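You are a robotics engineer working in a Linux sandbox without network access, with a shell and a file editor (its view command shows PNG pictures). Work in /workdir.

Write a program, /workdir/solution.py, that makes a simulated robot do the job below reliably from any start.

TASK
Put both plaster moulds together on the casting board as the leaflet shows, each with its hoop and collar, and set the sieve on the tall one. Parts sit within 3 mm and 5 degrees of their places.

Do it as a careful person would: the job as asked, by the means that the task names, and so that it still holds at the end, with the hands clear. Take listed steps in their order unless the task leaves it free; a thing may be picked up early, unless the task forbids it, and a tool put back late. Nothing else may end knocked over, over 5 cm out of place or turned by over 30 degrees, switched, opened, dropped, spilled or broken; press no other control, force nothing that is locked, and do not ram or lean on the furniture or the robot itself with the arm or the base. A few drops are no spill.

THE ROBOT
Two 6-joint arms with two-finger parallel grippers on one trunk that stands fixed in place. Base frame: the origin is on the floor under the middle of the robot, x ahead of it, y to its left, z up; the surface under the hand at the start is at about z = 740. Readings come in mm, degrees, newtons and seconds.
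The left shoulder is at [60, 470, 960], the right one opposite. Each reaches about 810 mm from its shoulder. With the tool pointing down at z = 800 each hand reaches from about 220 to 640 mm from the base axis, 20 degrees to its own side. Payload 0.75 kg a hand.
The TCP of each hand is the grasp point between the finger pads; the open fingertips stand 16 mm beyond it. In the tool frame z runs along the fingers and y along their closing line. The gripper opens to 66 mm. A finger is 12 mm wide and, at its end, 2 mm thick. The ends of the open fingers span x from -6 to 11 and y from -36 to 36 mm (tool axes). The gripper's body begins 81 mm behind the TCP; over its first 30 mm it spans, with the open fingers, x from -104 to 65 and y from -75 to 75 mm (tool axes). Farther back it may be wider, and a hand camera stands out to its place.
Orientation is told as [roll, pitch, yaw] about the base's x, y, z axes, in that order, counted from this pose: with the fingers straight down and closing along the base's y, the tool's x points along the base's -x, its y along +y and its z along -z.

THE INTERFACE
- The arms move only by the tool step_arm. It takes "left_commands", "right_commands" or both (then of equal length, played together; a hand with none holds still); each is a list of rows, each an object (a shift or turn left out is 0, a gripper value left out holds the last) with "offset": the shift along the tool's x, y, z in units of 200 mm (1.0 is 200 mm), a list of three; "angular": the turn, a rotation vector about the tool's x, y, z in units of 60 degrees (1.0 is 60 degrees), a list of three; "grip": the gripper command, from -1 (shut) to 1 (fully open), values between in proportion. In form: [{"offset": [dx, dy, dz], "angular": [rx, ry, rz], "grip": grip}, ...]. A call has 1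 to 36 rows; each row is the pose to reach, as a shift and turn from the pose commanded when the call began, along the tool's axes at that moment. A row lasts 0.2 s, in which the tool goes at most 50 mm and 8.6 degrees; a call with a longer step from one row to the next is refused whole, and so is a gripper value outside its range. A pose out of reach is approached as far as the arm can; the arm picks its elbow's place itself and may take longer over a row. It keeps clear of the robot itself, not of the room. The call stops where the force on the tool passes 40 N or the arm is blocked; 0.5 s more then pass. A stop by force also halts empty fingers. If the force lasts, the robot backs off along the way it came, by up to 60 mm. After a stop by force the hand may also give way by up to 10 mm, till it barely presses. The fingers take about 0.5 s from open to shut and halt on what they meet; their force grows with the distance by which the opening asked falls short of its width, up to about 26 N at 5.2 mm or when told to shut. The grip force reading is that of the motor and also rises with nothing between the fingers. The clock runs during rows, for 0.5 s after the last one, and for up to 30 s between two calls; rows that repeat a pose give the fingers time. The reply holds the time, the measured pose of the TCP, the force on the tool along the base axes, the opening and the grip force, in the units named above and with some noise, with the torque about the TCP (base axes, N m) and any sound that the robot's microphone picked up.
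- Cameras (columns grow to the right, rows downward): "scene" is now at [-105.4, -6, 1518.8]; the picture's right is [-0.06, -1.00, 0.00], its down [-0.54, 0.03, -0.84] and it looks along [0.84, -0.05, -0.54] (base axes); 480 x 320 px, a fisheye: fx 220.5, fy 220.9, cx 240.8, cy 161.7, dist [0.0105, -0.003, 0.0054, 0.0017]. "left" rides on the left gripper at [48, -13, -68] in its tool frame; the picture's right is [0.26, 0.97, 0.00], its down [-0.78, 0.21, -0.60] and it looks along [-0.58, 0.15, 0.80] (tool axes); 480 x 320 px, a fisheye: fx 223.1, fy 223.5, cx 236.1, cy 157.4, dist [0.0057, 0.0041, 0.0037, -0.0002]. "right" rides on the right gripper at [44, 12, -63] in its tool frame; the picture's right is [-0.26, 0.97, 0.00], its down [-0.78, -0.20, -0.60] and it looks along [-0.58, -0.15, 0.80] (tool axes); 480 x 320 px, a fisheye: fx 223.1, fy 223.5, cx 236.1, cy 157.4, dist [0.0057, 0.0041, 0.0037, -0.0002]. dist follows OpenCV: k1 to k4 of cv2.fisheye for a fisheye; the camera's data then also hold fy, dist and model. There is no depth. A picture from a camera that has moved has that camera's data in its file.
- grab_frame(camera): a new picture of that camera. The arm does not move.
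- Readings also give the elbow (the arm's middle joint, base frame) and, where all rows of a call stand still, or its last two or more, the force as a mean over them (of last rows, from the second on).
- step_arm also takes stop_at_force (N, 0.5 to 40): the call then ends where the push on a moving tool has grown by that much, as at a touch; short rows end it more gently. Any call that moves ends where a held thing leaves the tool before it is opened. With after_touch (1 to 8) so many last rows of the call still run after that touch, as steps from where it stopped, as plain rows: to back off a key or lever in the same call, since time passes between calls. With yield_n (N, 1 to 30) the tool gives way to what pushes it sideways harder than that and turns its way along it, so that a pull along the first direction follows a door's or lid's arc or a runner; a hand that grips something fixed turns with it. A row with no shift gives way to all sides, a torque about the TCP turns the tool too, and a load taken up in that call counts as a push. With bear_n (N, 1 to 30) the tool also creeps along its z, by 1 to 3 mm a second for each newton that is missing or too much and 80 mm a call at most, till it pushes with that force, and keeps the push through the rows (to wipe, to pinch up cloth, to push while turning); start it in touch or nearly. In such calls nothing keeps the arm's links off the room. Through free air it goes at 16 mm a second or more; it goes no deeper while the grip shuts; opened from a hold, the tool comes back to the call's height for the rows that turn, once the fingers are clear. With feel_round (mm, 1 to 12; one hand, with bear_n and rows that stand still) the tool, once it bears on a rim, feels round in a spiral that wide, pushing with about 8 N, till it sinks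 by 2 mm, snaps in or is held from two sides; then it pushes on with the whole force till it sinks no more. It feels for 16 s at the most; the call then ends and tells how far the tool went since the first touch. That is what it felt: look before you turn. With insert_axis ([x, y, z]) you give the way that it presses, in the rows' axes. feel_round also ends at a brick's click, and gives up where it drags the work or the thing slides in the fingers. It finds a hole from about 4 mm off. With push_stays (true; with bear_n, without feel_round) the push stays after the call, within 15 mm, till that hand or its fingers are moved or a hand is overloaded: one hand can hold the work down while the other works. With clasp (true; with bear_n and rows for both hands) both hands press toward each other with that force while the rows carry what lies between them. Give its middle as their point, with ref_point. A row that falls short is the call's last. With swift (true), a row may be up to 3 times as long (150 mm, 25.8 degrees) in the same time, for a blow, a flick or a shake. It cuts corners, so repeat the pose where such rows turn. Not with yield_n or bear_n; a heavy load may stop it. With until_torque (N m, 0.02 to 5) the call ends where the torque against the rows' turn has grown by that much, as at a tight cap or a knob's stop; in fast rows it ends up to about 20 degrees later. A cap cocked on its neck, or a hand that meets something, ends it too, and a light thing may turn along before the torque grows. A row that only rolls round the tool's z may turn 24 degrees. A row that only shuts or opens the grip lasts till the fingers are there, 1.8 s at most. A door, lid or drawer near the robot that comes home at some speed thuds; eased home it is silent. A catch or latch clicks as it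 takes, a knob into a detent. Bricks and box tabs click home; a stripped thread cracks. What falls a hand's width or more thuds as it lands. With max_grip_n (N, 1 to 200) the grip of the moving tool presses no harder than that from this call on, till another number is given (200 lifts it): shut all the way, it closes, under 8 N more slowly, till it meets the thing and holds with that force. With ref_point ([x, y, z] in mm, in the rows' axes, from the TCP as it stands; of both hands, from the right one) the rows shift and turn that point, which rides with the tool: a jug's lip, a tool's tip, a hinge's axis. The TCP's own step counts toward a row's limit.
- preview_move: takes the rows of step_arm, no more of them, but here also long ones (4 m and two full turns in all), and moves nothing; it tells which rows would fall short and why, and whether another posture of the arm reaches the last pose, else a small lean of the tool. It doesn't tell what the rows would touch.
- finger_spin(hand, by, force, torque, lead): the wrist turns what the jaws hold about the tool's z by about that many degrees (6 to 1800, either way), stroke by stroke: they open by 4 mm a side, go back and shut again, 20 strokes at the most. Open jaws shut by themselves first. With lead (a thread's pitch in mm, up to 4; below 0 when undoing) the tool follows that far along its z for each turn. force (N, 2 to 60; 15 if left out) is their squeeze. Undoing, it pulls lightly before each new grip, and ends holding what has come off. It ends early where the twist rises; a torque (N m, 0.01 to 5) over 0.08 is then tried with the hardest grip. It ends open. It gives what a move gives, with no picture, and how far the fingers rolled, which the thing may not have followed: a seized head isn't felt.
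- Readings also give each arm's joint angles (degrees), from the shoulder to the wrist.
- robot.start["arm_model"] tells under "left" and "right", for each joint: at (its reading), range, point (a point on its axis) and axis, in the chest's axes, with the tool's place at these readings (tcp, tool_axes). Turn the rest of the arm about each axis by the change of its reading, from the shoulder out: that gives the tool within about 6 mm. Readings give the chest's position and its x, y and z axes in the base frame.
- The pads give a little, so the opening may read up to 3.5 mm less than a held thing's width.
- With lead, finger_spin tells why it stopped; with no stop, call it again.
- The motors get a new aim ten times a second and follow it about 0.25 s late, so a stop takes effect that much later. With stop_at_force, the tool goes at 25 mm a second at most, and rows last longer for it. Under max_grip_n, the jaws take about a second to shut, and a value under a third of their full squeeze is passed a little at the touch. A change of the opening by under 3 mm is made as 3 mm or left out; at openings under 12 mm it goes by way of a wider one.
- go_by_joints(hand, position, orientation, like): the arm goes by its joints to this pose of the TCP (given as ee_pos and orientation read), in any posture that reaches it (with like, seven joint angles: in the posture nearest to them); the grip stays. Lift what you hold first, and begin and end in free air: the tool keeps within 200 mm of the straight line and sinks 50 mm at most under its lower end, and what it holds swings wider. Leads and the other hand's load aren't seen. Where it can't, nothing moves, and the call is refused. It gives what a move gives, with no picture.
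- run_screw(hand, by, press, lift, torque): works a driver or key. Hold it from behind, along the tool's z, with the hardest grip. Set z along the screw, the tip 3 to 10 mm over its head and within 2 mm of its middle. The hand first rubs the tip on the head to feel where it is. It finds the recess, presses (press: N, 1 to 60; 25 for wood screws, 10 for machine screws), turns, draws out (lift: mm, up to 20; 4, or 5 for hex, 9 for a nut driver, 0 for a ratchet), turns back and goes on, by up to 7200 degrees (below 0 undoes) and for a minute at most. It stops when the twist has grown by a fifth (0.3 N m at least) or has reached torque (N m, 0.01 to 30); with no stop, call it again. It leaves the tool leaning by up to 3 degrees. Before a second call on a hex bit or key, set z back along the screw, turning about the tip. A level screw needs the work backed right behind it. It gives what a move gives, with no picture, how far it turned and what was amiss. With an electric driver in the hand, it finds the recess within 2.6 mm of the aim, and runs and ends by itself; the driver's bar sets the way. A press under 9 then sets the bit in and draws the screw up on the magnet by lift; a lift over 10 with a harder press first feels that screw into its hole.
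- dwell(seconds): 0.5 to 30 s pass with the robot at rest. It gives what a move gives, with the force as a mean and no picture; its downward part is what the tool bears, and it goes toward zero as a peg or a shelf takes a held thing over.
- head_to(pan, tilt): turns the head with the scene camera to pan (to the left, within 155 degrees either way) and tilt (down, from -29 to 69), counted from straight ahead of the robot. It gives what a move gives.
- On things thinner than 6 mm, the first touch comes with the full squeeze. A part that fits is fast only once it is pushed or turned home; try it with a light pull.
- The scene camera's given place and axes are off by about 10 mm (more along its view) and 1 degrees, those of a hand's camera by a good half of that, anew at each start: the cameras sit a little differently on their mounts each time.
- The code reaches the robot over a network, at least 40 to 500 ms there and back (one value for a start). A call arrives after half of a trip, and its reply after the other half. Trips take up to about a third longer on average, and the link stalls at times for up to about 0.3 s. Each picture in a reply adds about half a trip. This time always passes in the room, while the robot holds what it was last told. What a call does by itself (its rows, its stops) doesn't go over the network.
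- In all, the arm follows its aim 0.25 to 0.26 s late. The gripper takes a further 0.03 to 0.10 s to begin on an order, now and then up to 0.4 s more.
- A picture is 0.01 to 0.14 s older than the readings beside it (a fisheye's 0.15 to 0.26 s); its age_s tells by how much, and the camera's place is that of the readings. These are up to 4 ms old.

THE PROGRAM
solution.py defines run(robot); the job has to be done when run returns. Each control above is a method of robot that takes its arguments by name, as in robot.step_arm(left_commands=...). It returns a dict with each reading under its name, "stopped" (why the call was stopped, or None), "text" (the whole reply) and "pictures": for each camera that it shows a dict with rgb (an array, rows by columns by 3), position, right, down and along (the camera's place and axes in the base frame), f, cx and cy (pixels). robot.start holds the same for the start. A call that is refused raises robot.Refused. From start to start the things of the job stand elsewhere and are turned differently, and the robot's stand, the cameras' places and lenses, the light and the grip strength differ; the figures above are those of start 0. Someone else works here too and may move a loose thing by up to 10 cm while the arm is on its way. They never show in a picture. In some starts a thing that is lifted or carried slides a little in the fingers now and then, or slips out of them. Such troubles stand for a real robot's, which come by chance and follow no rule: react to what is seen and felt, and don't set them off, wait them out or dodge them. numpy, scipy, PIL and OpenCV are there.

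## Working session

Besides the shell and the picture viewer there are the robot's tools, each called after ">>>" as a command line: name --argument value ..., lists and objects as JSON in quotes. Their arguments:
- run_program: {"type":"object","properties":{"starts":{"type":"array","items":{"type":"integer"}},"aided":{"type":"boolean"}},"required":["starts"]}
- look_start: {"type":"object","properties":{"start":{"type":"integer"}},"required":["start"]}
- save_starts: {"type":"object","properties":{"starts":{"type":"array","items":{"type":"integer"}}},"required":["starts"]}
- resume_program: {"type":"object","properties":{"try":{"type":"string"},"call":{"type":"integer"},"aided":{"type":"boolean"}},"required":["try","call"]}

Start 0 reads:
time: 0.0
left_ee_pos: [385.7, 221.5, 996.1]
left_orientation: [0.4, 0.5, -0.1]
left_wrist_force: [-0.4, -0.9, 0.2]
left_moment: [0.01, 0.0, -0.02]
left_grip_width: 65.9
left_finger_force: 0.1
left_joint angles: [37.4, 11.0, 0.0, 88.1, 0.0, 81.6, 37.2]
left_elbow: [152.1, 399.8, 1243.0]
right_ee_pos: [436.0, -742.2, 955.0]
right_orientation: [0.4, 0.6, 0.0]
right_wrist_force: [-0.5, 0.8, -1.2]
right_moment: [0.02, 0.05, 0.0]
right_grip_width: 65.9
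right_finger_force: 0.0
right_joint angles: [-35.9, 23.1, 0.0, 78.0, -0.1, 79.6, -35.9]
right_elbow: [200.0, -570.7, 1213.1]
chest position: [0.1, 0.2, 960.1]
chest axes: [[1.0, 0.0, 0.0], [0.0, 1.0, 0.0], [0.0, 0.0, 1.0]]
head pan, tilt: [-3.4, 33.0]
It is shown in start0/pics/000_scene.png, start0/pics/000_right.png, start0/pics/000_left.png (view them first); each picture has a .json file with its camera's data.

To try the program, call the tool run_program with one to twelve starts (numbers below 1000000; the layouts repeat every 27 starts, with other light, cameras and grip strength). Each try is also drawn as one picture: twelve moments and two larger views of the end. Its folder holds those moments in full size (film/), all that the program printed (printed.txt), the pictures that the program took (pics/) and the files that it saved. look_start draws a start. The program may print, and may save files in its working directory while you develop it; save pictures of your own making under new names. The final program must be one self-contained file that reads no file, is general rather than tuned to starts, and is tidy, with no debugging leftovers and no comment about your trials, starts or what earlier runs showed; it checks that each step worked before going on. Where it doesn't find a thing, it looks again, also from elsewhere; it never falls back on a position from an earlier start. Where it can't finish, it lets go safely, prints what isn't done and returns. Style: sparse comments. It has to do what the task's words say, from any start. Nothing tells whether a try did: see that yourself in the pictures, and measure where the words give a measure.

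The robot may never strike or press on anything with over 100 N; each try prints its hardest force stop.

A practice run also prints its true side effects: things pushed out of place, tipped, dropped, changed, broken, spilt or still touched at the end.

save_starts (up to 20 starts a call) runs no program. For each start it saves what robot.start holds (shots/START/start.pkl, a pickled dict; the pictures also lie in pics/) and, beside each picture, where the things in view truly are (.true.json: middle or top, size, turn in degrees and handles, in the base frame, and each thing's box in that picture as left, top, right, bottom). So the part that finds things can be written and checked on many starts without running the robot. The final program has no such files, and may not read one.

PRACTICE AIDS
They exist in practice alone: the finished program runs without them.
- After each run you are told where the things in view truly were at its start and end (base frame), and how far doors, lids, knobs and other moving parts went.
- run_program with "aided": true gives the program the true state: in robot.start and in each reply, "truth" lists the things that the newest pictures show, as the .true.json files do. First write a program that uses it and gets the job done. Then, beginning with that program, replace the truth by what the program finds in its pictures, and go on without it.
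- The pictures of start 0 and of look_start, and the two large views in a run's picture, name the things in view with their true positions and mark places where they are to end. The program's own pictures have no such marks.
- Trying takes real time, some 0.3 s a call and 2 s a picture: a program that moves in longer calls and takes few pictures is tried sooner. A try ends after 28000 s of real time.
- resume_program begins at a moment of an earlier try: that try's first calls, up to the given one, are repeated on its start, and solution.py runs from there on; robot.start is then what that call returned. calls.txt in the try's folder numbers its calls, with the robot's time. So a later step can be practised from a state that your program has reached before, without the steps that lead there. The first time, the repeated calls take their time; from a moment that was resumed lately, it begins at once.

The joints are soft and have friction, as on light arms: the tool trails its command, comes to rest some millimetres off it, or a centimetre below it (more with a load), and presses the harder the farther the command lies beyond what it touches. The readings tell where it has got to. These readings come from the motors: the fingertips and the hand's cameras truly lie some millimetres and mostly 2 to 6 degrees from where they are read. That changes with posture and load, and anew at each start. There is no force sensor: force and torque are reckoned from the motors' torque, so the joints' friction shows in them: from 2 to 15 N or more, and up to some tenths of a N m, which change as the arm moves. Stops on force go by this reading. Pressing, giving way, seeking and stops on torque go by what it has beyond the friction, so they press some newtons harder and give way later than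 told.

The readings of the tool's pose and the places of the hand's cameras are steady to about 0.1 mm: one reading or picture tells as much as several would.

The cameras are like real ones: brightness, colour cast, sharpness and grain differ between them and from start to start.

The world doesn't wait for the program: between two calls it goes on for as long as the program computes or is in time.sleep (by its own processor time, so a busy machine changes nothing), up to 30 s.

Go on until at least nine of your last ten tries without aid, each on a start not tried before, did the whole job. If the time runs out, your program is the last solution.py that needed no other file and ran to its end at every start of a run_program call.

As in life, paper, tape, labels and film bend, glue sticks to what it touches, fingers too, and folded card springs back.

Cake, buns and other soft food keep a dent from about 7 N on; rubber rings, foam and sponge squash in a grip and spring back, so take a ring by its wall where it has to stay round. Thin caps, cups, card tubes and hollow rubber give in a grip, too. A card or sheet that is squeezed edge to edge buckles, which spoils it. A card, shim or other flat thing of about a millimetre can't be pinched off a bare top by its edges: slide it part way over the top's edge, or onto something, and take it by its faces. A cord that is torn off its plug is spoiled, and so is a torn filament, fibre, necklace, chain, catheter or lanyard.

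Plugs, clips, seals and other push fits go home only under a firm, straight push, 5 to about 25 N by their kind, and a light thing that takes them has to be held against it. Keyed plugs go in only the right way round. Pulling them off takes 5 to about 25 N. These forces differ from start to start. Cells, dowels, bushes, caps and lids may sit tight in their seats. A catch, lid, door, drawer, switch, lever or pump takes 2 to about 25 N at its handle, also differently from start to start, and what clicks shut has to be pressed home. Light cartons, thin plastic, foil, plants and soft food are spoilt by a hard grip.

```bash
cd /workdir; ls -laR . | head -50; for f in start0/pics/*.json; do echo $f; cat $f; echo; done; nproc; free -g; python3 -V
```

```text
.:
total 16
drwxr-xr-x  4 agent agent 4096 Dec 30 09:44 .
drwxr-xr-x 22 root  root  4096 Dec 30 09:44 ..
drwxr-xr-x  2 agent agent 4096 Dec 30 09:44 pics
drwxr-xr-x  3 agent agent 4096 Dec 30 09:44 start0

./pics:
total 8
drwxr-xr-x 2 agent agent 4096 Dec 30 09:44 .
drwxr-xr-x 4 agent agent 4096 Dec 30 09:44 ..

./start0:
total 12
drwxr-xr-x 3 agent agent 4096 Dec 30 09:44 .
drwxr-xr-x 4 agent agent 4096 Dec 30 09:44 ..
drwxr-xr-x 2 agent agent 4096 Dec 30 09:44 pics

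./start0/pics:
total 736
drwxr-xr-x 2 agent agent   4096 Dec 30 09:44 .
drwxr-xr-x 3 agent agent   4096 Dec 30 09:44 ..
-rw-r--r-- 1 agent agent    271 Jan  1  1970 000_left.json
-rw-r--r-- 1 agent agent 233493 Jan  1  1970 000_left.png
-rw-r--r-- 1 agent agent    274 Jan  1  1970 000_right.json
-rw-r--r-- 1 agent agent 235776 Jan  1  1970 000_right.png
-rw-r--r-- 1 agent agent    272 Jan  1  1970 000_scene.json
-rw-r--r-- 1 agent agent 254851 Jan  1  1970 000_scene.png
start0/pics/000_left.json
{"position": [339.2, 208.9, 1064.7], "right": [-0.2548, 0.9669, 0.0096], "down": [0.7809, 0.1999, 0.5918], "along": [0.5703, 0.1583, -0.806], "f": 223.1, "cx": 236.1, "cy": 157.4, "fy": 223.5, "dist": [0.0057, 0.0041, 0.0037, -0.0002], "model": "fisheye", "age_s": 0.203}
start0/pics/000_right.json
{"position": [393.7, -731.1, 1017.8], "right": [0.2551, 0.9669, 0.0037], "down": [0.7822, -0.2086, 0.5869], "along": [0.5683, -0.1469, -0.8096], "f": 223.1, "cx": 236.1, "cy": 157.4, "fy": 223.5, "dist": [0.0057, 0.0041, 0.0037, -0.0002], "model": "fisheye", "age_s": 0.237}
start0/pics/000_scene.json
{"position": [-105.4, -6.0, 1518.8], "right": [-0.0594, -0.9982, 0.0], "down": [-0.5435, 0.0323, -0.8388], "along": [0.8373, -0.0498, -0.5444], "f": 220.5, "cx": 240.8, "cy": 161.7, "fy": 220.9, "dist": [0.0105, -0.003, 0.0054, 0.0017], "model": "fisheye", "age_s": 0.209}
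2
               total        used        free      shared  buff/cache   available
Mem:               3           0           3           0           0           3
Swap:              0           0           0
Python 3.13.15
```

View /workdir/start0/pics/000_scene.png

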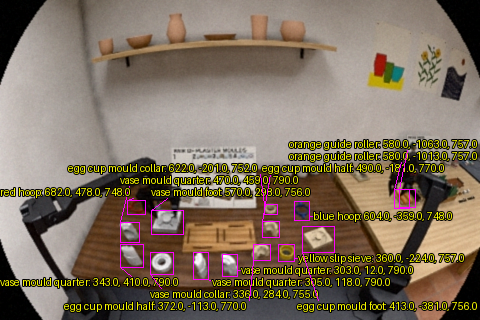

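View /workdir/start0/pics/000_right.png

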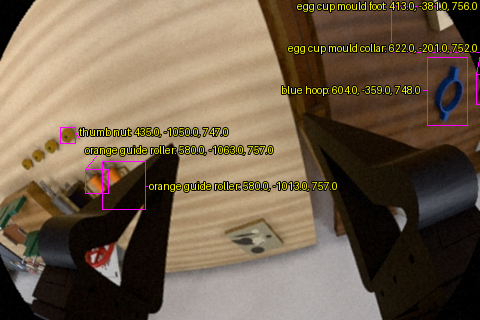

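View /workdir/start0/pics/000_left.png

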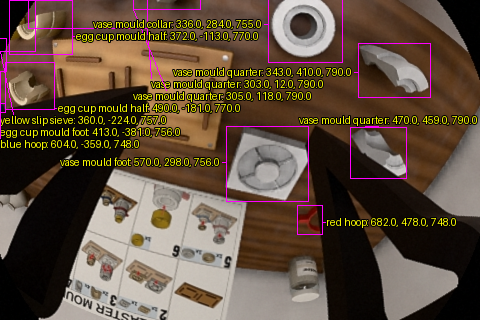

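>>> save_starts --starts '[0,1,2,3,4,5,6,7,8,9,10,11,12,13,14,15,16,17,18,19]'

```text
shots/0: start.pkl, pics/000_scene.true.json, pics/000_right.true.json, pics/000_left.true.json
shots/1: start.pkl, pics/000_scene.true.json, pics/000_right.true.json, pics/000_left.true.json
shots/2: start.pkl, pics/000_scene.true.json, pics/000_right.true.json, pics/000_left.true.json
shots/3: start.pkl, pics/000_scene.true.json, pics/000_right.true.json, pics/000_left.true.json
shots/4: start.pkl, pics/000_scene.true.json, pics/000_right.true.json, pics/000_left.true.json
shots/5: start.pkl, pics/000_scene.true.json, pics/000_right.true.json, pics/000_left.true.json
shots/6: start.pkl, pics/000_scene.true.json, pics/000_right.true.json, pics/000_left.true.json
shots/7: start.pkl, pics/000_scene.true.json, pics/000_right.true.json, pics/000_left.true.json
shots/8: start.pkl, pics/000_scene.true.json, pics/000_right.true.json, pics/000_left.true.json
shots/9: start.pkl, pics/000_scene.true.json, pics/000_right.true.json, pics/000_left.true.json
shots/10: start.pkl, pics/000_scene.true.json, pics/000_right.true.json, pics/000_left.true.json
shots/11: start.pkl, pics/000_scene.true.json, pics/000_right.true.json, pics/000_left.true.json
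shots/12: start.pkl, pics/000_scene.true.json, pics/000_right.true.json, pics/000_left.true.json
shots/13: start.pkl, pics/000_scene.true.json, pics/000_right.true.json, pics/000_left.true.json
shots/14: start.pkl, pics/000_scene.true.json, pics/000_right.true.json, pics/000_left.true.json
shots/15: start.pkl, pics/000_scene.true.json, pics/000_right.true.json, pics/000_left.true.json
shots/16: start.pkl, pics/000_scene.true.json, pics/000_right.true.json, pics/000_left.true.json
shots/17: start.pkl, pics/000_scene.true.json, pics/000_right.true.json, pics/000_left.true.json
shots/18: start.pkl, pics/000_scene.true.json, pics/000_right.true.json, pics/000_left.true.json
shots/19: start.pkl, pics/000_scene.true.json, pics/000_right.true.json, pics/000_left.true.json
```

>>> look_start --start 1

```text
time: 0.0
left_ee_pos: [349.8, 230.6, 1049.8]
left_orientation: [0.4, 0.4, 0.0]
left_wrist_force: [0.1, 0.8, -0.5]
left_moment: [-0.01, 0.01, 0.04]
left_grip_width: 65.9
left_finger_force: 0.1
left_joint angles: [39.6, 3.6, 0.0, 87.6, 0.0, 89.4, 39.6]
left_elbow: [120.1, 419.9, 1256.0]
right_ee_pos: [285.3, -54.7, 1062.1]
right_orientation: [-0.7, 0.2, 0.0]
right_wrist_force: [0.6, -1.8, -0.5]
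right_moment: [0.01, 0.02, 0.03]
right_grip_width: 65.9
right_finger_force: 0.0
right_joint angles: [61.6, 24.8, 0.0, 54.7, -0.1, 101.2, 61.5]
right_elbow: [146.0, -312.1, 1207.0]
chest position: [0.1, -0.0, 959.9]
chest axes: [[1.0, 0.0, 0.0], [0.0, 1.0, 0.0], [0.0, 0.0, 1.0]]
head pan, tilt: [6.2, 53.9]
pictures: runs/002_start1/pics/000_scene.png, runs/002_start1/pics/000_right.png, runs/002_start1/pics/000_left.png
```

```bash
cd /workdir; ls -R shots/0 runs; cat shots/0/pics/000_scene.true.json; echo; cat shots/0/pics/000_left.true.json; python3 -c "
import pickle,pprint
d=pickle.load(open('shots/0/start.pkl','rb'))
for k,v in d.items():
    if k=='pictures':
        for c,p in v.items(): print(c,{a:(b if a!='rgb' else b.shape) for a,b in p.items()})
    else: print(k,v)
"; pip list 2>/dev/null
```

```text
runs:
002_start1

runs/002_start1:
pics

runs/002_start1/pics:
000_left.json
000_left.png
000_right.json
000_right.png
000_scene.json
000_scene.png

shots/0:
pics
start.pkl

shots/0/pics:
000_left.json
000_left.png
000_left.true.json
000_right.json
000_right.png
000_right.true.json
000_scene.json
000_scene.png
000_scene.true.json
{"time_s": 0.0, "things": [{"name": "vase mould foot", "centre": [570.0, 298.0, 756.0], "size": [118.0, 118.0, 32.0], "yaw": -4.0, "tilt": 0, "foot_top_z": [740.0, 772.0], "box": [151, 210, 183, 234]}, {"name": "vase mould quarter", "centre": [343.0, 410.0, 790.0], "size": [69.0, 34.0, 100.0], "yaw": -90.0, "tilt": 0, "foot_top_z": [740.0, 840.0], "box": [120, 244, 143, 267]}, {"name": "vase mould quarter", "centre": [470.0, 459.0, 790.0], "size": [69.0, 34.0, 100.0], "yaw": 97.0, "tilt": 0, "foot_top_z": [740.0, 840.0], "box": [120, 222, 139, 242]}, {"name": "vase mould quarter", "centre": [303.0, 12.0, 790.0], "size": [69.0, 34.0, 100.0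], "yaw": 49.0, "tilt": 0, "foot_top_z": [740.0, 840.0], "box": [222, 254, 237, 276]}, {"name": "vase mould quarter", "centre": [305.0, 118.0, 790.0], "size": [69.0, 34.0, 100.0], "yaw": -6.0, "tilt": 0, "foot_top_z": [740.0, 840.0], "box": [193, 252, 208, 279]}, {"name": "red hoop", "centre": [682.0, 478.0, 748.0], "size": [138.0, 98.0, 16.0], "yaw": 105.0, "tilt": 0, "foot_top_z": [740.0, 756.0], "box": [127, 200, 145, 214]}, {"name": "vase mould collar", "centre": [336.0, 284.0, 755.0], "size": [81.0, 81.0, 30.0], "yaw": -159.0, "tilt": 0, "foot_top_z": [740.0, 770.0], "box": [150, 252, 173, 274]}, {"name": "yellow slip sieve", "centre": [360.0, -224.0, 757.0], "size": [58.0, 58.0, 34.0], "yaw": -6.0, "tilt": 0, "foot_top_z": [740.0, 774.0], "box": [278, 244, 294, 261]}, {"name": "egg cup mould foot", "centre": [413.0, -381.0, 756.0], "size": [104.0, 86.0, 32.0], "yaw": -75.0, "tilt": 0, "foot_top_z": [740.0, 772.0], "box": [302, 226, 334, 252]}, {"name": "egg cup mould half", "centre": [372.0, -113.0, 770.0], "size": [72.0, 36.0, 60.0], "yaw": 104.0, "tilt": 0, "foot_top_z": [740.0, 800.0], "box": [253, 244, 270, 260]}, {"name": "egg cup mould half", "centre": [490.0, -181.0, 770.0], "size": [72.0, 36.0, 60.0], "yaw": 59.0, "tilt": 0, "foot_top_z": [740.0, 800.0], "box": [262, 221, 279, 237]}, {"name": "blue hoop", "centre": [604.0, -359.0, 748.0], "size": [114.0, 74.0, 16.0], "yaw": -6.0, "tilt": 0, "foot_top_z": [740.0, 756.0], "box": [294, 201, 309, 220]}, {"name": "egg cup mould collar", "centre": [622.0, -201.0, 752.0], "size": [57.0, 57.0, 24.0], "yaw": -51.0, "tilt": 0, "foot_top_z": [740.0, 764.0], "box": [264, 204, 277, 214]}, {"name": "orange guide roller", "centre": [580.0, -1013.0, 757.0], "size": [18.0, 18.0, 142.0], "yaw": -90.0, "tilt": 90, "foot_top_z":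 [748.0, 766.0], "box": [394, 189, 409, 208]}, {"name": "thumb nut", "centre": [435.0, -1050.0, 747.0], "size": [25.0, 25.0, 15.0], "yaw": -90.0, "tilt": 0, "foot_top_z": [740.0, 755.0]}, {"name": "orange guide roller", "centre": [580.0, -1063.0, 757.0], "size": [18.0, 18.0, 142.0], "yaw": -90.0, "tilt": 90, "foot_top_z": [748.0, 766.0], "box": [399, 189, 415, 207]}]}
{"time_s": 0.0, "things": [{"name": "vase mould foot", "centre": [570.0, 298.0, 756.0], "size": [118.0, 118.0, 32.0], "yaw": -4.0, "tilt": 0, "foot_top_z": [740.0, 772.0], "box": [226, 126, 308, 201]}, {"name": "vase mould quarter", "centre": [343.0, 410.0, 790.0], "size": [69.0, 34.0, 100.0], "yaw": -90.0, "tilt": 0, "foot_top_z": [740.0, 840.0], "box": [358, 43, 430, 97]}, {"name": "vase mould quarter", "centre": [470.0, 459.0, 790.0], "size": [69.0, 34.0, 100.0], "yaw": 97.0, "tilt": 0, "foot_top_z": [740.0, 840.0], "box": [350, 127, 406, 178]}, {"name": "vase mould quarter", "centre": [303.0, 12.0, 790.0], "size": [69.0, 34.0, 100.0], "yaw": 49.0, "tilt": 0, "foot_top_z": [740.0, 840.0], "box": [28, -71, 147, 28]}, {"name": "vase mould quarter", "centre": [305.0, 118.0, 790.0], "size": [69.0, 34.0, 100.0], "yaw": -6.0, "tilt": 0, "foot_top_z": [740.0, 840.0], "box": [133, -65, 200, 9]}, {"name": "red hoop", "centre": [682.0, 478.0, 748.0], "size": [138.0, 98.0, 16.0], "yaw": 105.0, "tilt": 0, "foot_top_z": [740.0, 756.0], "box": [297, 205, 322, 234]}, {"name": "vase mould collar", "centre": [336.0, 284.0, 755.0], "size": [81.0, 81.0, 30.0], "yaw": -159.0, "tilt": 0, "foot_top_z": [740.0, 770.0], "box": [268, -8, 342, 62]}, {"name": "yellow slip sieve", "centre": [360.0, -224.0, 757.0], "size": [58.0, 58.0, 34.0], "yaw": -6.0, "tilt": 0, "foot_top_z": [740.0, 774.0], "box": [-8, -6, 35, 51]}, {"name": "egg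 cup mould foot", "centre": [413.0, -381.0, 756.0], "size": [104.0, 86.0, 32.0], "yaw": -75.0, "tilt": 0, "foot_top_z": [740.0, 772.0], "box": [-13, 38, 6, 71]}, {"name": "egg cup mould half", "centre": [372.0, -113.0, 770.0], "size": [72.0, 36.0, 60.0], "yaw": 104.0, "tilt": 0, "foot_top_z": [740.0, 800.0], "box": [9, 0, 72, 54]}, {"name": "egg cup mould half", "centre": [490.0, -181.0, 770.0], "size": [72.0, 36.0, 60.0], "yaw": 59.0, "tilt": 0, "foot_top_z": [740.0, 800.0], "box": [5, 62, 54, 109]}, {"name": "blue hoop", "centre": [604.0, -359.0, 748.0], "size": [114.0, 74.0, 16.0], "yaw": -6.0, "tilt": 0, "foot_top_z": [740.0, 756.0], "box": [-4, 103, 5, 112]}, {"name": "egg cup mould collar", "centre": [622.0, -201.0, 752.0], "size": [57.0, 57.0, 24.0], "yaw": -51.0, "tilt": 0, "foot_top_z": [740.0, 764.0]}, {"name": "orange guide roller", "centre": [580.0, -1013.0, 757.0], "size": [18.0, 18.0, 142.0], "yaw": -90.0, "tilt": 90, "foot_top_z": [748.0, 766.0]}, {"name": "thumb nut", "centre": [435.0, -1050.0, 747.0], "size": [25.0, 25.0, 15.0], "yaw": -90.0, "tilt": 0, "foot_top_z": [740.0, 755.0]}, {"name": "orange guide roller", "centre": [580.0, -1063.0, 757.0], "size": [18.0, 18.0, 142.0], "yaw": -90.0, "tilt": 90, "foot_top_z": [748.0, 766.0]}]}stopped None
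text time: 0.0
left_ee_pos: [385.7, 221.5, 996.1]
left_orientation: [0.4, 0.5, -0.1]
left_wrist_force: [-0.4, -0.9, 0.2]
left_moment: [0.01, 0.0, -0.02]
left_grip_width: 65.9
left_finger_force: 0.1
left_joint angles: [37.4, 11.0, 0.0, 88.1, 0.0, 81.6, 37.2]
left_elbow: [152.1, 399.8, 1243.0]
right_ee_pos: [436.0, -742.2, 955.0]
right_orientation: [0.4, 0.6, 0.0]
right_wrist_force: [-0.5, 0.8, -1.2]
right_moment: [0.02, 0.05, 0.0]
right_grip_width: 65.9
right_finger_force: 0.0
right_joint angles: [-35.9, 23.1, 0.0, 78.0, -0.1, 79.6, -35.9]
right_elbow: [200.0, -570.7, 1213.1]
chest position: [0.1, 0.2, 960.1]
chest axes: [[1.0, 0.0, 0.0], [0.0, 1.0, 0.0], [0.0, 0.0, 1.0]]
head pan, tilt: [-3.4, 33.0]
time 0.0
left_ee_pos [385.7, 221.5, 996.1]
left_orientation [0.4, 0.5, -0.1]
left_wrist_force [-0.4, -0.9, 0.2]
left_moment [0.01, 0.0, -0.02]
left_grip_width 65.9
left_finger_force 0.1
left_joint angles [37.4, 11.0, 0.0, 88.1, 0.0, 81.6, 37.2]
left_elbow [152.1, 399.8, 1243.0]
right_ee_pos [436.0, -742.2, 955.0]
right_orientation [0.4, 0.6, 0.0]
right_wrist_force [-0.5, 0.8, -1.2]
right_moment [0.02, 0.05, 0.0]
right_grip_width 65.9
right_finger_force 0.0
right_joint angles [-35.9, 23.1, 0.0, 78.0, -0.1, 79.6, -35.9]
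right_elbow [200.0, -570.7, 1213.1]
chest position [0.1, 0.2, 960.1]
chest axes [[1.0, 0.0, 0.0], [0.0, 1.0, 0.0], [0.0, 0.0, 1.0]]
head pan, tilt [-3.4, 33.0]
scene {'position': array([-105.4,   -6. , 1518.8]), 'right': array([-0.0594, -0.9982,  0.    ]), 'down': array([-0.5435,  0.0323, -0.8388]), 'along': array([ 0.8373, -0.0498, -0.5444]), 'f': 220.5, 'cx': 240.8, 'cy': 161.7, 'fy': 220.9, 'dist': array([ 0.0105, -0.003 ,  0.0054,  0.0017]), 'model': 'fisheye', 'age_s': 0.209, 'rgb': (320, 480, 3)}
right {'position': array([ 393.7, -731.1, 1017.8]), 'right': array([0.2551, 0.9669, 0.0037]), 'down': array([ 0.7822, -0.2086,  0.5869]), 'along': array([ 0.5683, -0.1469, -0.8096]), 'f': 223.1, 'cx': 236.1, 'cy': 157.4, 'fy': 223.5, 'dist': array([ 0.0057,  0.0041,  0.0037, -0.0002]), 'model': 'fisheye', 'age_s': 0.237, 'rgb': (320, 480, 3)}
left {'position': array([ 339.2,  208.9, 1064.7]), 'right': array([-0.2548,  0.9669,  0.0096]), 'down': array([0.7809, 0.1999, 0.5918]), 'along': array([ 0.5703,  0.1583, -0.806 ]), 'f': 223.1, 'cx': 236.1, 'cy': 157.4, 'fy': 223.5, 'dist': array([ 0.0057,  0.0041,  0.0037, -0.0002]), 'model': 'fisheye', 'age_s': 0.203, 'rgb': (320, 480, 3)}
arm_model {'left': {'at': [37.36, 10.99, 0.0, 88.07, -0.02, 81.6, 37.23], 'range': [[-175.0, 175.0], [-104.0, 70.0], [0.0, 0.0], [2.0, 178.0], [-175.0, 175.0], [-105.0, 126.0], [-175.0, 175.0]], 'point': [[60.0, 470.0, -48.0], [60.0, 470.0, 0.0], [60.0, 470.0, 0.0], [151.9, 399.8, 283.1], [308.9, 280.0, 251.6], [387.4, 220.1, 235.9], [386.5, 220.8, 131.1]], 'axis': [[0.0, 0.0, -1.0], [0.6068, 0.7949, 0.0], [0.0, 0.0, 0.0], [0.6068, 0.7949, 0.0], [-0.7849, 0.5992, 0.1575], [0.6068, 0.7948, 0.0003], [0.009, -0.0073, 0.9999]], 'slides': [False, False, False, False, False, False, False], 'tcp': [385.7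, 221.5, 36.2], 'tool_axes': [[-1.0, 0.0015, 0.0083], [0.0015, 1.0, 0.0072], [-0.0082, 0.0073, -0.9999]]}, 'right': {'at': [-35.87, 23.08, 0.0, 78.03, -0.1, 79.65, -35.91], 'range': [[-175.0, 175.0], [-104.0, 70.0], [0.0, 0.0], [2.0, 178.0], [-175.0, 175.0], [-105.0, 126.0], [-175.0, 175.0]], 'point': [[60.0, -470.0, -48.1], [60.0, -470.0, 0.0], [60.0, -470.0, 0.0], [199.7, -571.0, 252.6], [358.7, -686.0, 214.1], [438.3, -743.5, 194.9], [437.0, -742.8, 90.1]], 'axis': [[0.0, 0.0, 1.0], [0.5859, 0.8104, 0.0], [0.0, 0.0, 0.0], [0.5859, 0.8104, 0.0], [0.7952, -0.5749, -0.1926], [0.5856, 0.8106, -0.0018], [-0.0117, 0.0063, -0.9999]], 'slides': [False, False, False, False, False, False, False], 'tcp': [436.0, -742.2, -4.9], 'tool_axes': [[-0.9999, -0.0003, 0.0109], [-0.0003, 1.0, 0.0063], [-0.0109, 0.0063, -0.9999]]}}
```

View /workdir/runs/002_start1/pics/000_scene.png

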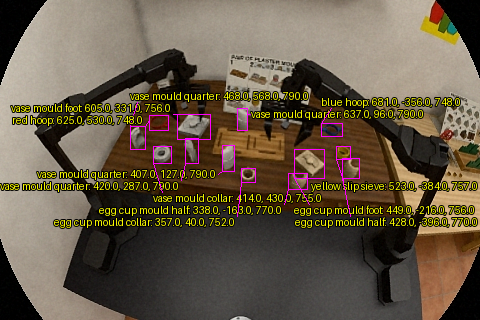

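```bash
cd /workdir; mkdir -p tmp; python3 -c "
from PIL import Image
for s in [0,1]:
  for c in ['scene','left','right']:
    im=Image.open(f'shots/{s}/pics/000_{c}.png')
    if c=='left' or c=='right': im=im.rotate(180)
    im.resize((1440,960),Image.LANCZOS).save(f'tmp/s{s}_{c}.png')
"
python3 - <<'E'
import json
for s in range(20):
    d=json.load(open(f'/workdir/shots/{s}/pics/000_scene.true.json'))
    print(s,[(t['name'].replace('mould ','').replace('egg cup','e').replace('vase','v'),t['centre'][0],t['centre'][1],t['yaw']) for t in d['things'] if 'mould' in t['name'] or 'hoop' in t['name'] or 'sieve' in t['name']])
E
```

```text
0 [('v foot', 570.0, 298.0, -4.0), ('v quarter', 343.0, 410.0, -90.0), ('v quarter', 470.0, 459.0, 97.0), ('v quarter', 303.0, 12.0, 49.0), ('v quarter', 305.0, 118.0, -6.0), ('red hoop', 682.0, 478.0, 105.0), ('v collar', 336.0, 284.0, -159.0), ('yellow slip sieve', 360.0, -224.0, -6.0), ('e foot', 413.0, -381.0, -75.0), ('e half', 372.0, -113.0, 104.0), ('e half', 490.0, -181.0, 59.0), ('blue hoop', 604.0, -359.0, -6.0), ('e collar', 622.0, -201.0, -51.0)]
1 [('v foot', 605.0, 331.0, -13.0), ('v quarter', 407.0, 127.0, -32.0), ('v quarter', 468.0, 568.0, 160.0), ('v quarter', 420.0, 287.0, 31.0), ('v quarter', 637.0, 96.0, -126.0), ('red hoop', 625.0, 530.0, 60.0), ('v collar', 414.0, 430.0, 66.0), ('yellow slip sieve', 523.0, -384.0, 118.0), ('e foot', 449.0, -216.0, 45.0), ('e half', 428.0, -396.0, -151.0), ('e half', 338.0, -163.0, -78.0), ('blue hoop', 681.0, -356.0, -78.0), ('e collar', 357.0, 40.0, -154.0)]
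2 [('v foot', 563.0, 298.0, -23.0), ('v quarter', 373.0, 483.0, -152.0), ('v quarter', 298.0, 274.0, -121.0), ('v quarter', 363.0, 74.0, -158.0), ('v quarter', 288.0, 178.0, -75.0), ('red hoop', 595.0, 476.0, -47.0), ('v collar', 404.0, 314.0, -170.0), ('yellow slip sieve', 610.0, -147.0, -45.0), ('e foot', 573.0, -283.0, 164.0), ('e half', 578.0, 86.0, -61.0), ('e half', 292.0, -366.0, -17.0), ('blue hoop', 572.0, -451.0, 75.0), ('e collar', 353.0, -201.0, -27.0)]
3 [('v foot', 566.0, 210.0, -97.0), ('v quarter', 305.0, 254.0, 161.0), ('v quarter', 360.0, 359.0, -105.0), ('v quarter', 300.0, -28.0, -26.0), ('v quarter', 381.0, 96.0, -92.0), ('red hoop', 656.0, 412.0, 43.0), ('v collar', 426.0, 242.0, 170.0), ('yellow slip sieve', 384.0, -322.0, -141.0), ('e foot', 522.0, -288.0, -147.0), ('e half', 305.0, -251.0, -90.0), ('e half', 300.0, -440.0, 148.0), ('blue hoop', 526.0, -478.0, 3.0), ('e collar', 649.0, -457.0, -172.0)]
4 [('v foot', 611.0, 233.0, 171.0), ('v quarter', 469.0, 411.0, 135.0), ('v quarter', 377.0, 429.0, 152.0), ('v quarter', 370.0, -161.0, 86.0), ('v quarter', 376.0, 37.0, -26.0), ('red hoop', 636.0, 430.0, -46.0), ('v collar', 418.0, 204.0, 70.0), ('yellow slip sieve', 363.0, -440.0, -148.0), ('e foot', 619.0, -332.0, -70.0), ('e half', 437.0, -286.0, -47.0), ('e half', 335.0, -263.0, 92.0), ('blue hoop', 679.0, -497.0, -159.0), ('e collar', 508.0, -377.0, 169.0)]
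5 [('v foot', 648.0, 292.0, -69.0), ('v quarter', 494.0, 474.0, -107.0), ('v quarter', 484.0, 227.0, 89.0), ('v quarter', 430.0, 94.0, -62.0), ('v quarter', 399.0, 231.0, -58.0), ('red hoop', 622.0, 511.0, -129.0), ('v collar', 442.0, 341.0, -24.0), ('yellow slip sieve', 437.0, -429.0, 145.0), ('e foot', 666.0, -240.0, -161.0), ('e half', 427.0, -42.0, -95.0), ('e half', 459.0, -329.0, 143.0), ('blue hoop', 675.0, -409.0, -60.0), ('e collar', 462.0, -226.0, 138.0)]
6 [('v foot', 649.0, 299.0, -92.0), ('v quarter', 441.0, 329.0, 150.0), ('v quarter', 346.0, 415.0, 112.0), ('v quarter', 346.0, 320.0, -72.0), ('v quarter', 362.0, 68.0, -42.0), ('red hoop', 539.0, 531.0, -21.0), ('v collar', 351.0, 205.0, -81.0), ('yellow slip sieve', 394.0, -369.0, 80.0), ('e foot', 572.0, -267.0, -164.0), ('e half', 362.0, -86.0, -85.0), ('e half', 389.0, -220.0, -94.0), ('blue hoop', 648.0, -401.0, 179.0), ('e collar', 622.0, -161.0, 88.0)]
7 [('v foot', 548.0, 275.0, -105.0), ('v quarter', 287.0, 212.0, 66.0), ('v quarter', 311.0, 325.0, -105.0), ('v quarter', 390.0, 481.0, 29.0), ('v quarter', 589.0, 45.0, 64.0), ('red hoop', 574.0, 493.0, 84.0), ('v collar', 393.0, 197.0, -5.0), ('yellow slip sieve', 301.0, -323.0, -123.0), ('e foot', 516.0, -261.0, -125.0), ('e half', 351.0, -21.0, 105.0), ('e half', 316.0, -115.0, 10.0), ('blue hoop', 498.0, -527.0, -41.0), ('e collar', 320.0, -200.0, -19.0)]
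8 [('v foot', 664.0, 309.0, 156.0), ('v quarter', 530.0, 444.0, 176.0), ('v quarter', 455.0, 503.0, 9.0), ('v quarter', 432.0, 331.0, -87.0), ('v quarter', 431.0, 15.0, -172.0), ('red hoop', 721.0, 482.0, 159.0), ('v collar', 518.0, 289.0, -179.0), ('yellow slip sieve', 515.0, -200.0, -55.0), ('e foot', 646.0, -201.0, -138.0), ('e half', 416.0, -131.0, 4.0), ('e half', 515.0, -292.0, 168.0), ('blue hoop', 512.0, -460.0, -51.0), ('e collar', 675.0, -344.0, 82.0)]
9 [('v foot', 561.0, 273.0, -7.0), ('v quarter', 432.0, 293.0, 86.0), ('v quarter', 444.0, 532.0, 39.0), ('v quarter', 354.0, 91.0, 157.0), ('v quarter', 322.0, 190.0, 62.0), ('red hoop', 630.0, 418.0, -3.0), ('v collar', 353.0, 407.0, 104.0), ('yellow slip sieve', 351.0, -329.0, 178.0), ('e foot', 542.0, -223.0, 136.0), ('e half', 614.0, 148.0, 47.0), ('e half', 303.0, -37.0, -74.0), ('blue hoop', 697.0, -376.0, -112.0), ('e collar', 339.0, -199.0, -82.0)]
10 [('v foot', 582.0, 241.0, 2.0), ('v quarter', 424.0, 393.0, -41.0), ('v quarter', 400.0, 232.0, -87.0), ('v quarter', 370.0, 80.0, -126.0), ('v quarter', 319.0, -111.0, 67.0), ('red hoop', 491.0, 531.0, -6.0), ('v collar', 305.0, 486.0, -93.0), ('yellow slip sieve', 491.0, -388.0, -3.0), ('e foot', 341.0, -253.0, 62.0), ('e half', 491.0, -273.0, -137.0), ('e half', 295.0, -407.0, -36.0), ('blue hoop', 508.0, -496.0, 15.0), ('e collar', 602.0, -101.0, -116.0)]
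11 [('v foot', 598.0, 266.0, -39.0), ('v quarter', 453.0, 447.0, -109.0), ('v quarter', 362.0, 444.0, 136.0), ('v quarter', 426.0, 123.0, -106.0), ('v quarter', 320.0, 164.0, 105.0), ('red hoop', 717.0, 493.0, -122.0), ('v collar', 419.0, 259.0, 73.0), ('yellow slip sieve', 459.0, -424.0, 180.0), ('e foot', 533.0, -262.0, -45.0), ('e half', 371.0, 11.0, -12.0), ('e half', 647.0, -127.0, 39.0), ('blue hoop', 703.0, -420.0, 35.0), ('e collar', 345.0, -328.0, -114.0)]
12 [('v foot', 542.0, 344.0, -74.0), ('v quarter', 363.0, 393.0, -78.0), ('v quarter', 393.0, 550.0, -65.0), ('v quarter', 332.0, 272.0, -84.0), ('v quarter', 285.0, 511.0, 110.0), ('red hoop', 657.0, 587.0, -128.0), ('v collar', 341.0, 163.0, 75.0), ('yellow slip sieve', 494.0, -363.0, -15.0), ('e foot', 444.0, -178.0, -87.0), ('e half', 314.0, -17.0, -4.0), ('e half', 325.0, -100.0, 20.0), ('blue hoop', 571.0, -232.0, -177.0), ('e collar', 605.0, 163.0, -3.0)]
13 [('v foot', 604.0, 265.0, -94.0), ('v quarter', 445.0, 407.0, 88.0), ('v quarter', 488.0, 488.0, 15.0), ('v quarter', 359.0, 196.0, -97.0), ('v quarter', 321.0, -67.0, -27.0), ('red hoop', 709.0, 426.0, 150.0), ('v collar', 465.0, 255.0, -99.0), ('yellow slip sieve', 341.0, -327.0, -8.0), ('e foot', 700.0, -291.0, 19.0), ('e half', 513.0, -323.0, 22.0), ('e half', 394.0, -196.0, 81.0), ('blue hoop', 633.0, -497.0, -120.0), ('e collar', 489.0, -219.0, 111.0)]
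14 [('v foot', 640.0, 331.0, 8.0), ('v quarter', 474.0, 519.0, -175.0), ('v quarter', 463.0, 446.0, -39.0), ('v quarter', 419.0, 29.0, 90.0), ('v quarter', 459.0, 176.0, -154.0), ('red hoop', 690.0, 535.0, 5.0), ('v collar', 428.0, 307.0, -51.0), ('yellow slip sieve', 413.0, -321.0, 56.0), ('e foot', 654.0, -184.0, -95.0), ('e half', 413.0, -83.0, 42.0), ('e half', 554.0, -340.0, -72.0), ('blue hoop', 678.0, -415.0, -167.0), ('e collar', 520.0, -196.0, 15.0)]
15 [('v foot', 625.0, 248.0, -84.0), ('v quarter', 388.0, 471.0, -173.0), ('v quarter', 428.0, 348.0, 112.0), ('v quarter', 374.0, 252.0, -80.0), ('v quarter', 313.0, 281.0, -84.0), ('red hoop', 615.0, 453.0, -128.0), ('v collar', 466.0, 247.0, -84.0), ('yellow slip sieve', 483.0, -417.0, -15.0), ('e foot', 656.0, -207.0, -157.0), ('e half', 373.0, 47.0, 129.0), ('e half', 487.0, -248.0, 9.0), ('blue hoop', 647.0, -358.0, 159.0), ('e collar', 378.0, -100.0, 3.0)]
16 [('v foot', 606.0, 356.0, 163.0), ('v quarter', 315.0, 424.0, -60.0), ('v quarter', 299.0, 195.0, 70.0), ('v quarter', 300.0, 328.0, 114.0), ('v quarter', 337.0, 70.0, -146.0), ('red hoop', 601.0, 534.0, -68.0), ('v collar', 409.0, 254.0, 132.0), ('yellow slip sieve', 344.0, -354.0, 16.0), ('e foot', 575.0, -191.0, 121.0), ('e half', 325.0, -102.0, -129.0), ('e half', 442.0, -300.0, 6.0), ('blue hoop', 592.0, -369.0, 44.0), ('e collar', 397.0, -226.0, 170.0)]
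17 [('v foot', 671.0, 205.0, -91.0), ('v quarter', 505.0, 328.0, 138.0), ('v quarter', 394.0, 302.0, 113.0), ('v quarter', 408.0, -36.0, 9.0), ('v quarter', 376.0, 108.0, 132.0), ('red hoop', 737.0, 408.0, -60.0), ('v collar', 540.0, 178.0, 3.0), ('yellow slip sieve', 540.0, -517.0, -35.0), ('e foot', 677.0, -294.0, -9.0), ('e half', 454.0, -367.0, -152.0), ('e half', 541.0, -419.0, 83.0), ('blue hoop', 715.0, -433.0, 1.0), ('e collar', 453.0, -266.0, -112.0)]
18 [('v foot', 569.0, 287.0, -90.0), ('v quarter', 403.0, 558.0, -89.0), ('v quarter', 313.0, 389.0, 95.0), ('v quarter', 352.0, 136.0, 118.0), ('v quarter', 301.0, -71.0, -39.0), ('red hoop', 589.0, 500.0, 60.0), ('v collar', 405.0, 327.0, -126.0), ('yellow slip sieve', 614.0, -226.0, 25.0), ('e foot', 356.0, -301.0, 141.0), ('e half', 616.0, 59.0, -117.0), ('e half', 621.0, -57.0, 67.0), ('blue hoop', 657.0, -414.0, -30.0), ('e collar', 490.0, -171.0, 122.0)]
19 [('v foot', 575.0, 240.0, -82.0), ('v quarter', 350.0, 411.0, 99.0), ('v quarter', 313.0, 305.0, 119.0), ('v quarter', 295.0, 87.0, 120.0), ('v quarter', 306.0, -109.0, 47.0), ('red hoop', 604.0, 423.0, -65.0), ('v collar', 403.0, 201.0, 93.0), ('yellow slip sieve', 686.0, -467.0, 40.0), ('e foot', 597.0, -300.0, -80.0), ('e half', 317.0, -13.0, -59.0), ('e half', 311.0, -299.0, -85.0), ('blue hoop', 425.0, -421.0, -133.0), ('e collar', 326.0, -198.0, 95.0)]
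```

View /workdir/tmp/s0_left.png

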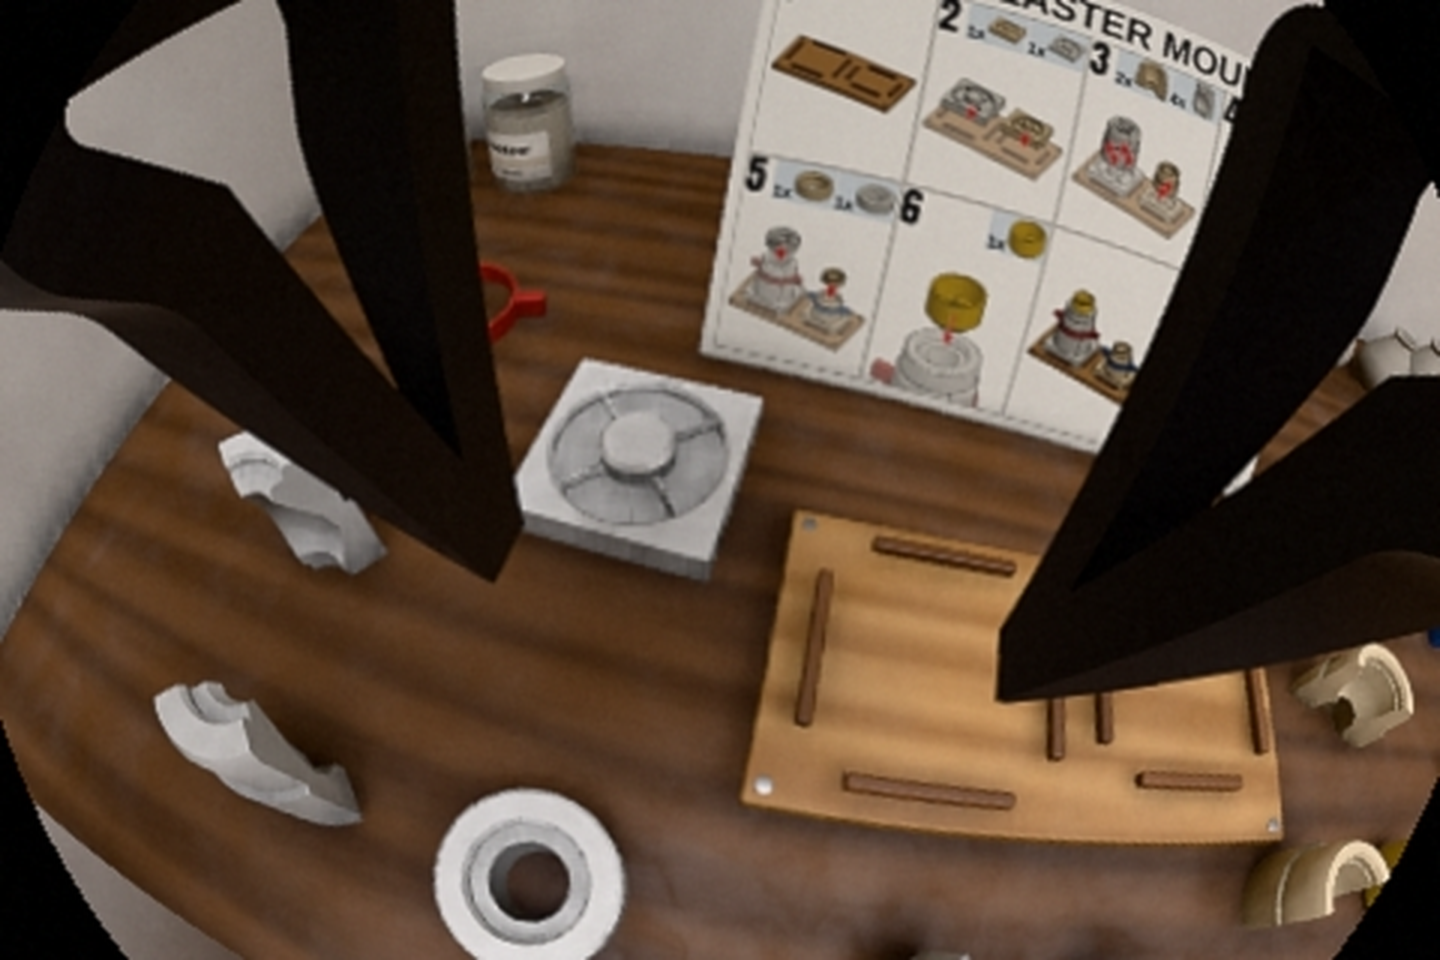

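>>> save_starts --starts '[20,21,22,23,24,25,26,27,28,29]'

```text
shots/20: start.pkl, pics/000_scene.true.json, pics/000_right.true.json, pics/000_left.true.json
shots/21: start.pkl, pics/000_scene.true.json, pics/000_right.true.json, pics/000_left.true.json
shots/22: start.pkl, pics/000_scene.true.json, pics/000_right.true.json, pics/000_left.true.json
shots/23: start.pkl, pics/000_scene.true.json, pics/000_right.true.json, pics/000_left.true.json
shots/24: start.pkl, pics/000_scene.true.json, pics/000_right.true.json, pics/000_left.true.json
shots/25: start.pkl, pics/000_scene.true.json, pics/000_right.true.json, pics/000_left.true.json
shots/26: start.pkl, pics/000_scene.true.json, pics/000_right.true.json, pics/000_left.true.json
shots/27: start.pkl, pics/000_scene.true.json, pics/000_right.true.json, pics/000_left.true.json
shots/28: start.pkl, pics/000_scene.true.json, pics/000_right.true.json, pics/000_left.true.json
shots/29: start.pkl, pics/000_scene.true.json, pics/000_right.true.json, pics/000_left.true.json
```

```bash
cd /workdir; ls shots; python3 -c "
from PIL import Image
for k in range(3):
  W=Image.new('RGB',(480*3,320*3))
  for i in range(9):
    s=k*9+i
    W.paste(Image.open(f'shots/{s}/pics/000_scene.png'),(480*(i%3),320*(i//3)))
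  W.save(f'tmp/scenes{k}.png')
"; python3 -c "import cv2,scipy,numpy;print(cv2.__version__,scipy.__version__,numpy.__version__)"; python3 -m pip list 2>/dev/null; which gcc cc g++
```

```text
0
1
10
11
12
13
14
15
16
17
18
19
2
20
21
22
23
24
25
26
27
28
29
3
4
5
6
7
8
9
4.12.0 1.16.1 2.3.5which: no gcc in (/usr/local/sbin:/usr/local/bin:/usr/sbin:/usr/bin:/sbin:/bin)
which: no cc in (/usr/local/sbin:/usr/local/bin:/usr/sbin:/usr/bin:/sbin:/bin)
which: no g++ in (/usr/local/sbin:/usr/local/bin:/usr/sbin:/usr/bin:/sbin:/bin)
```

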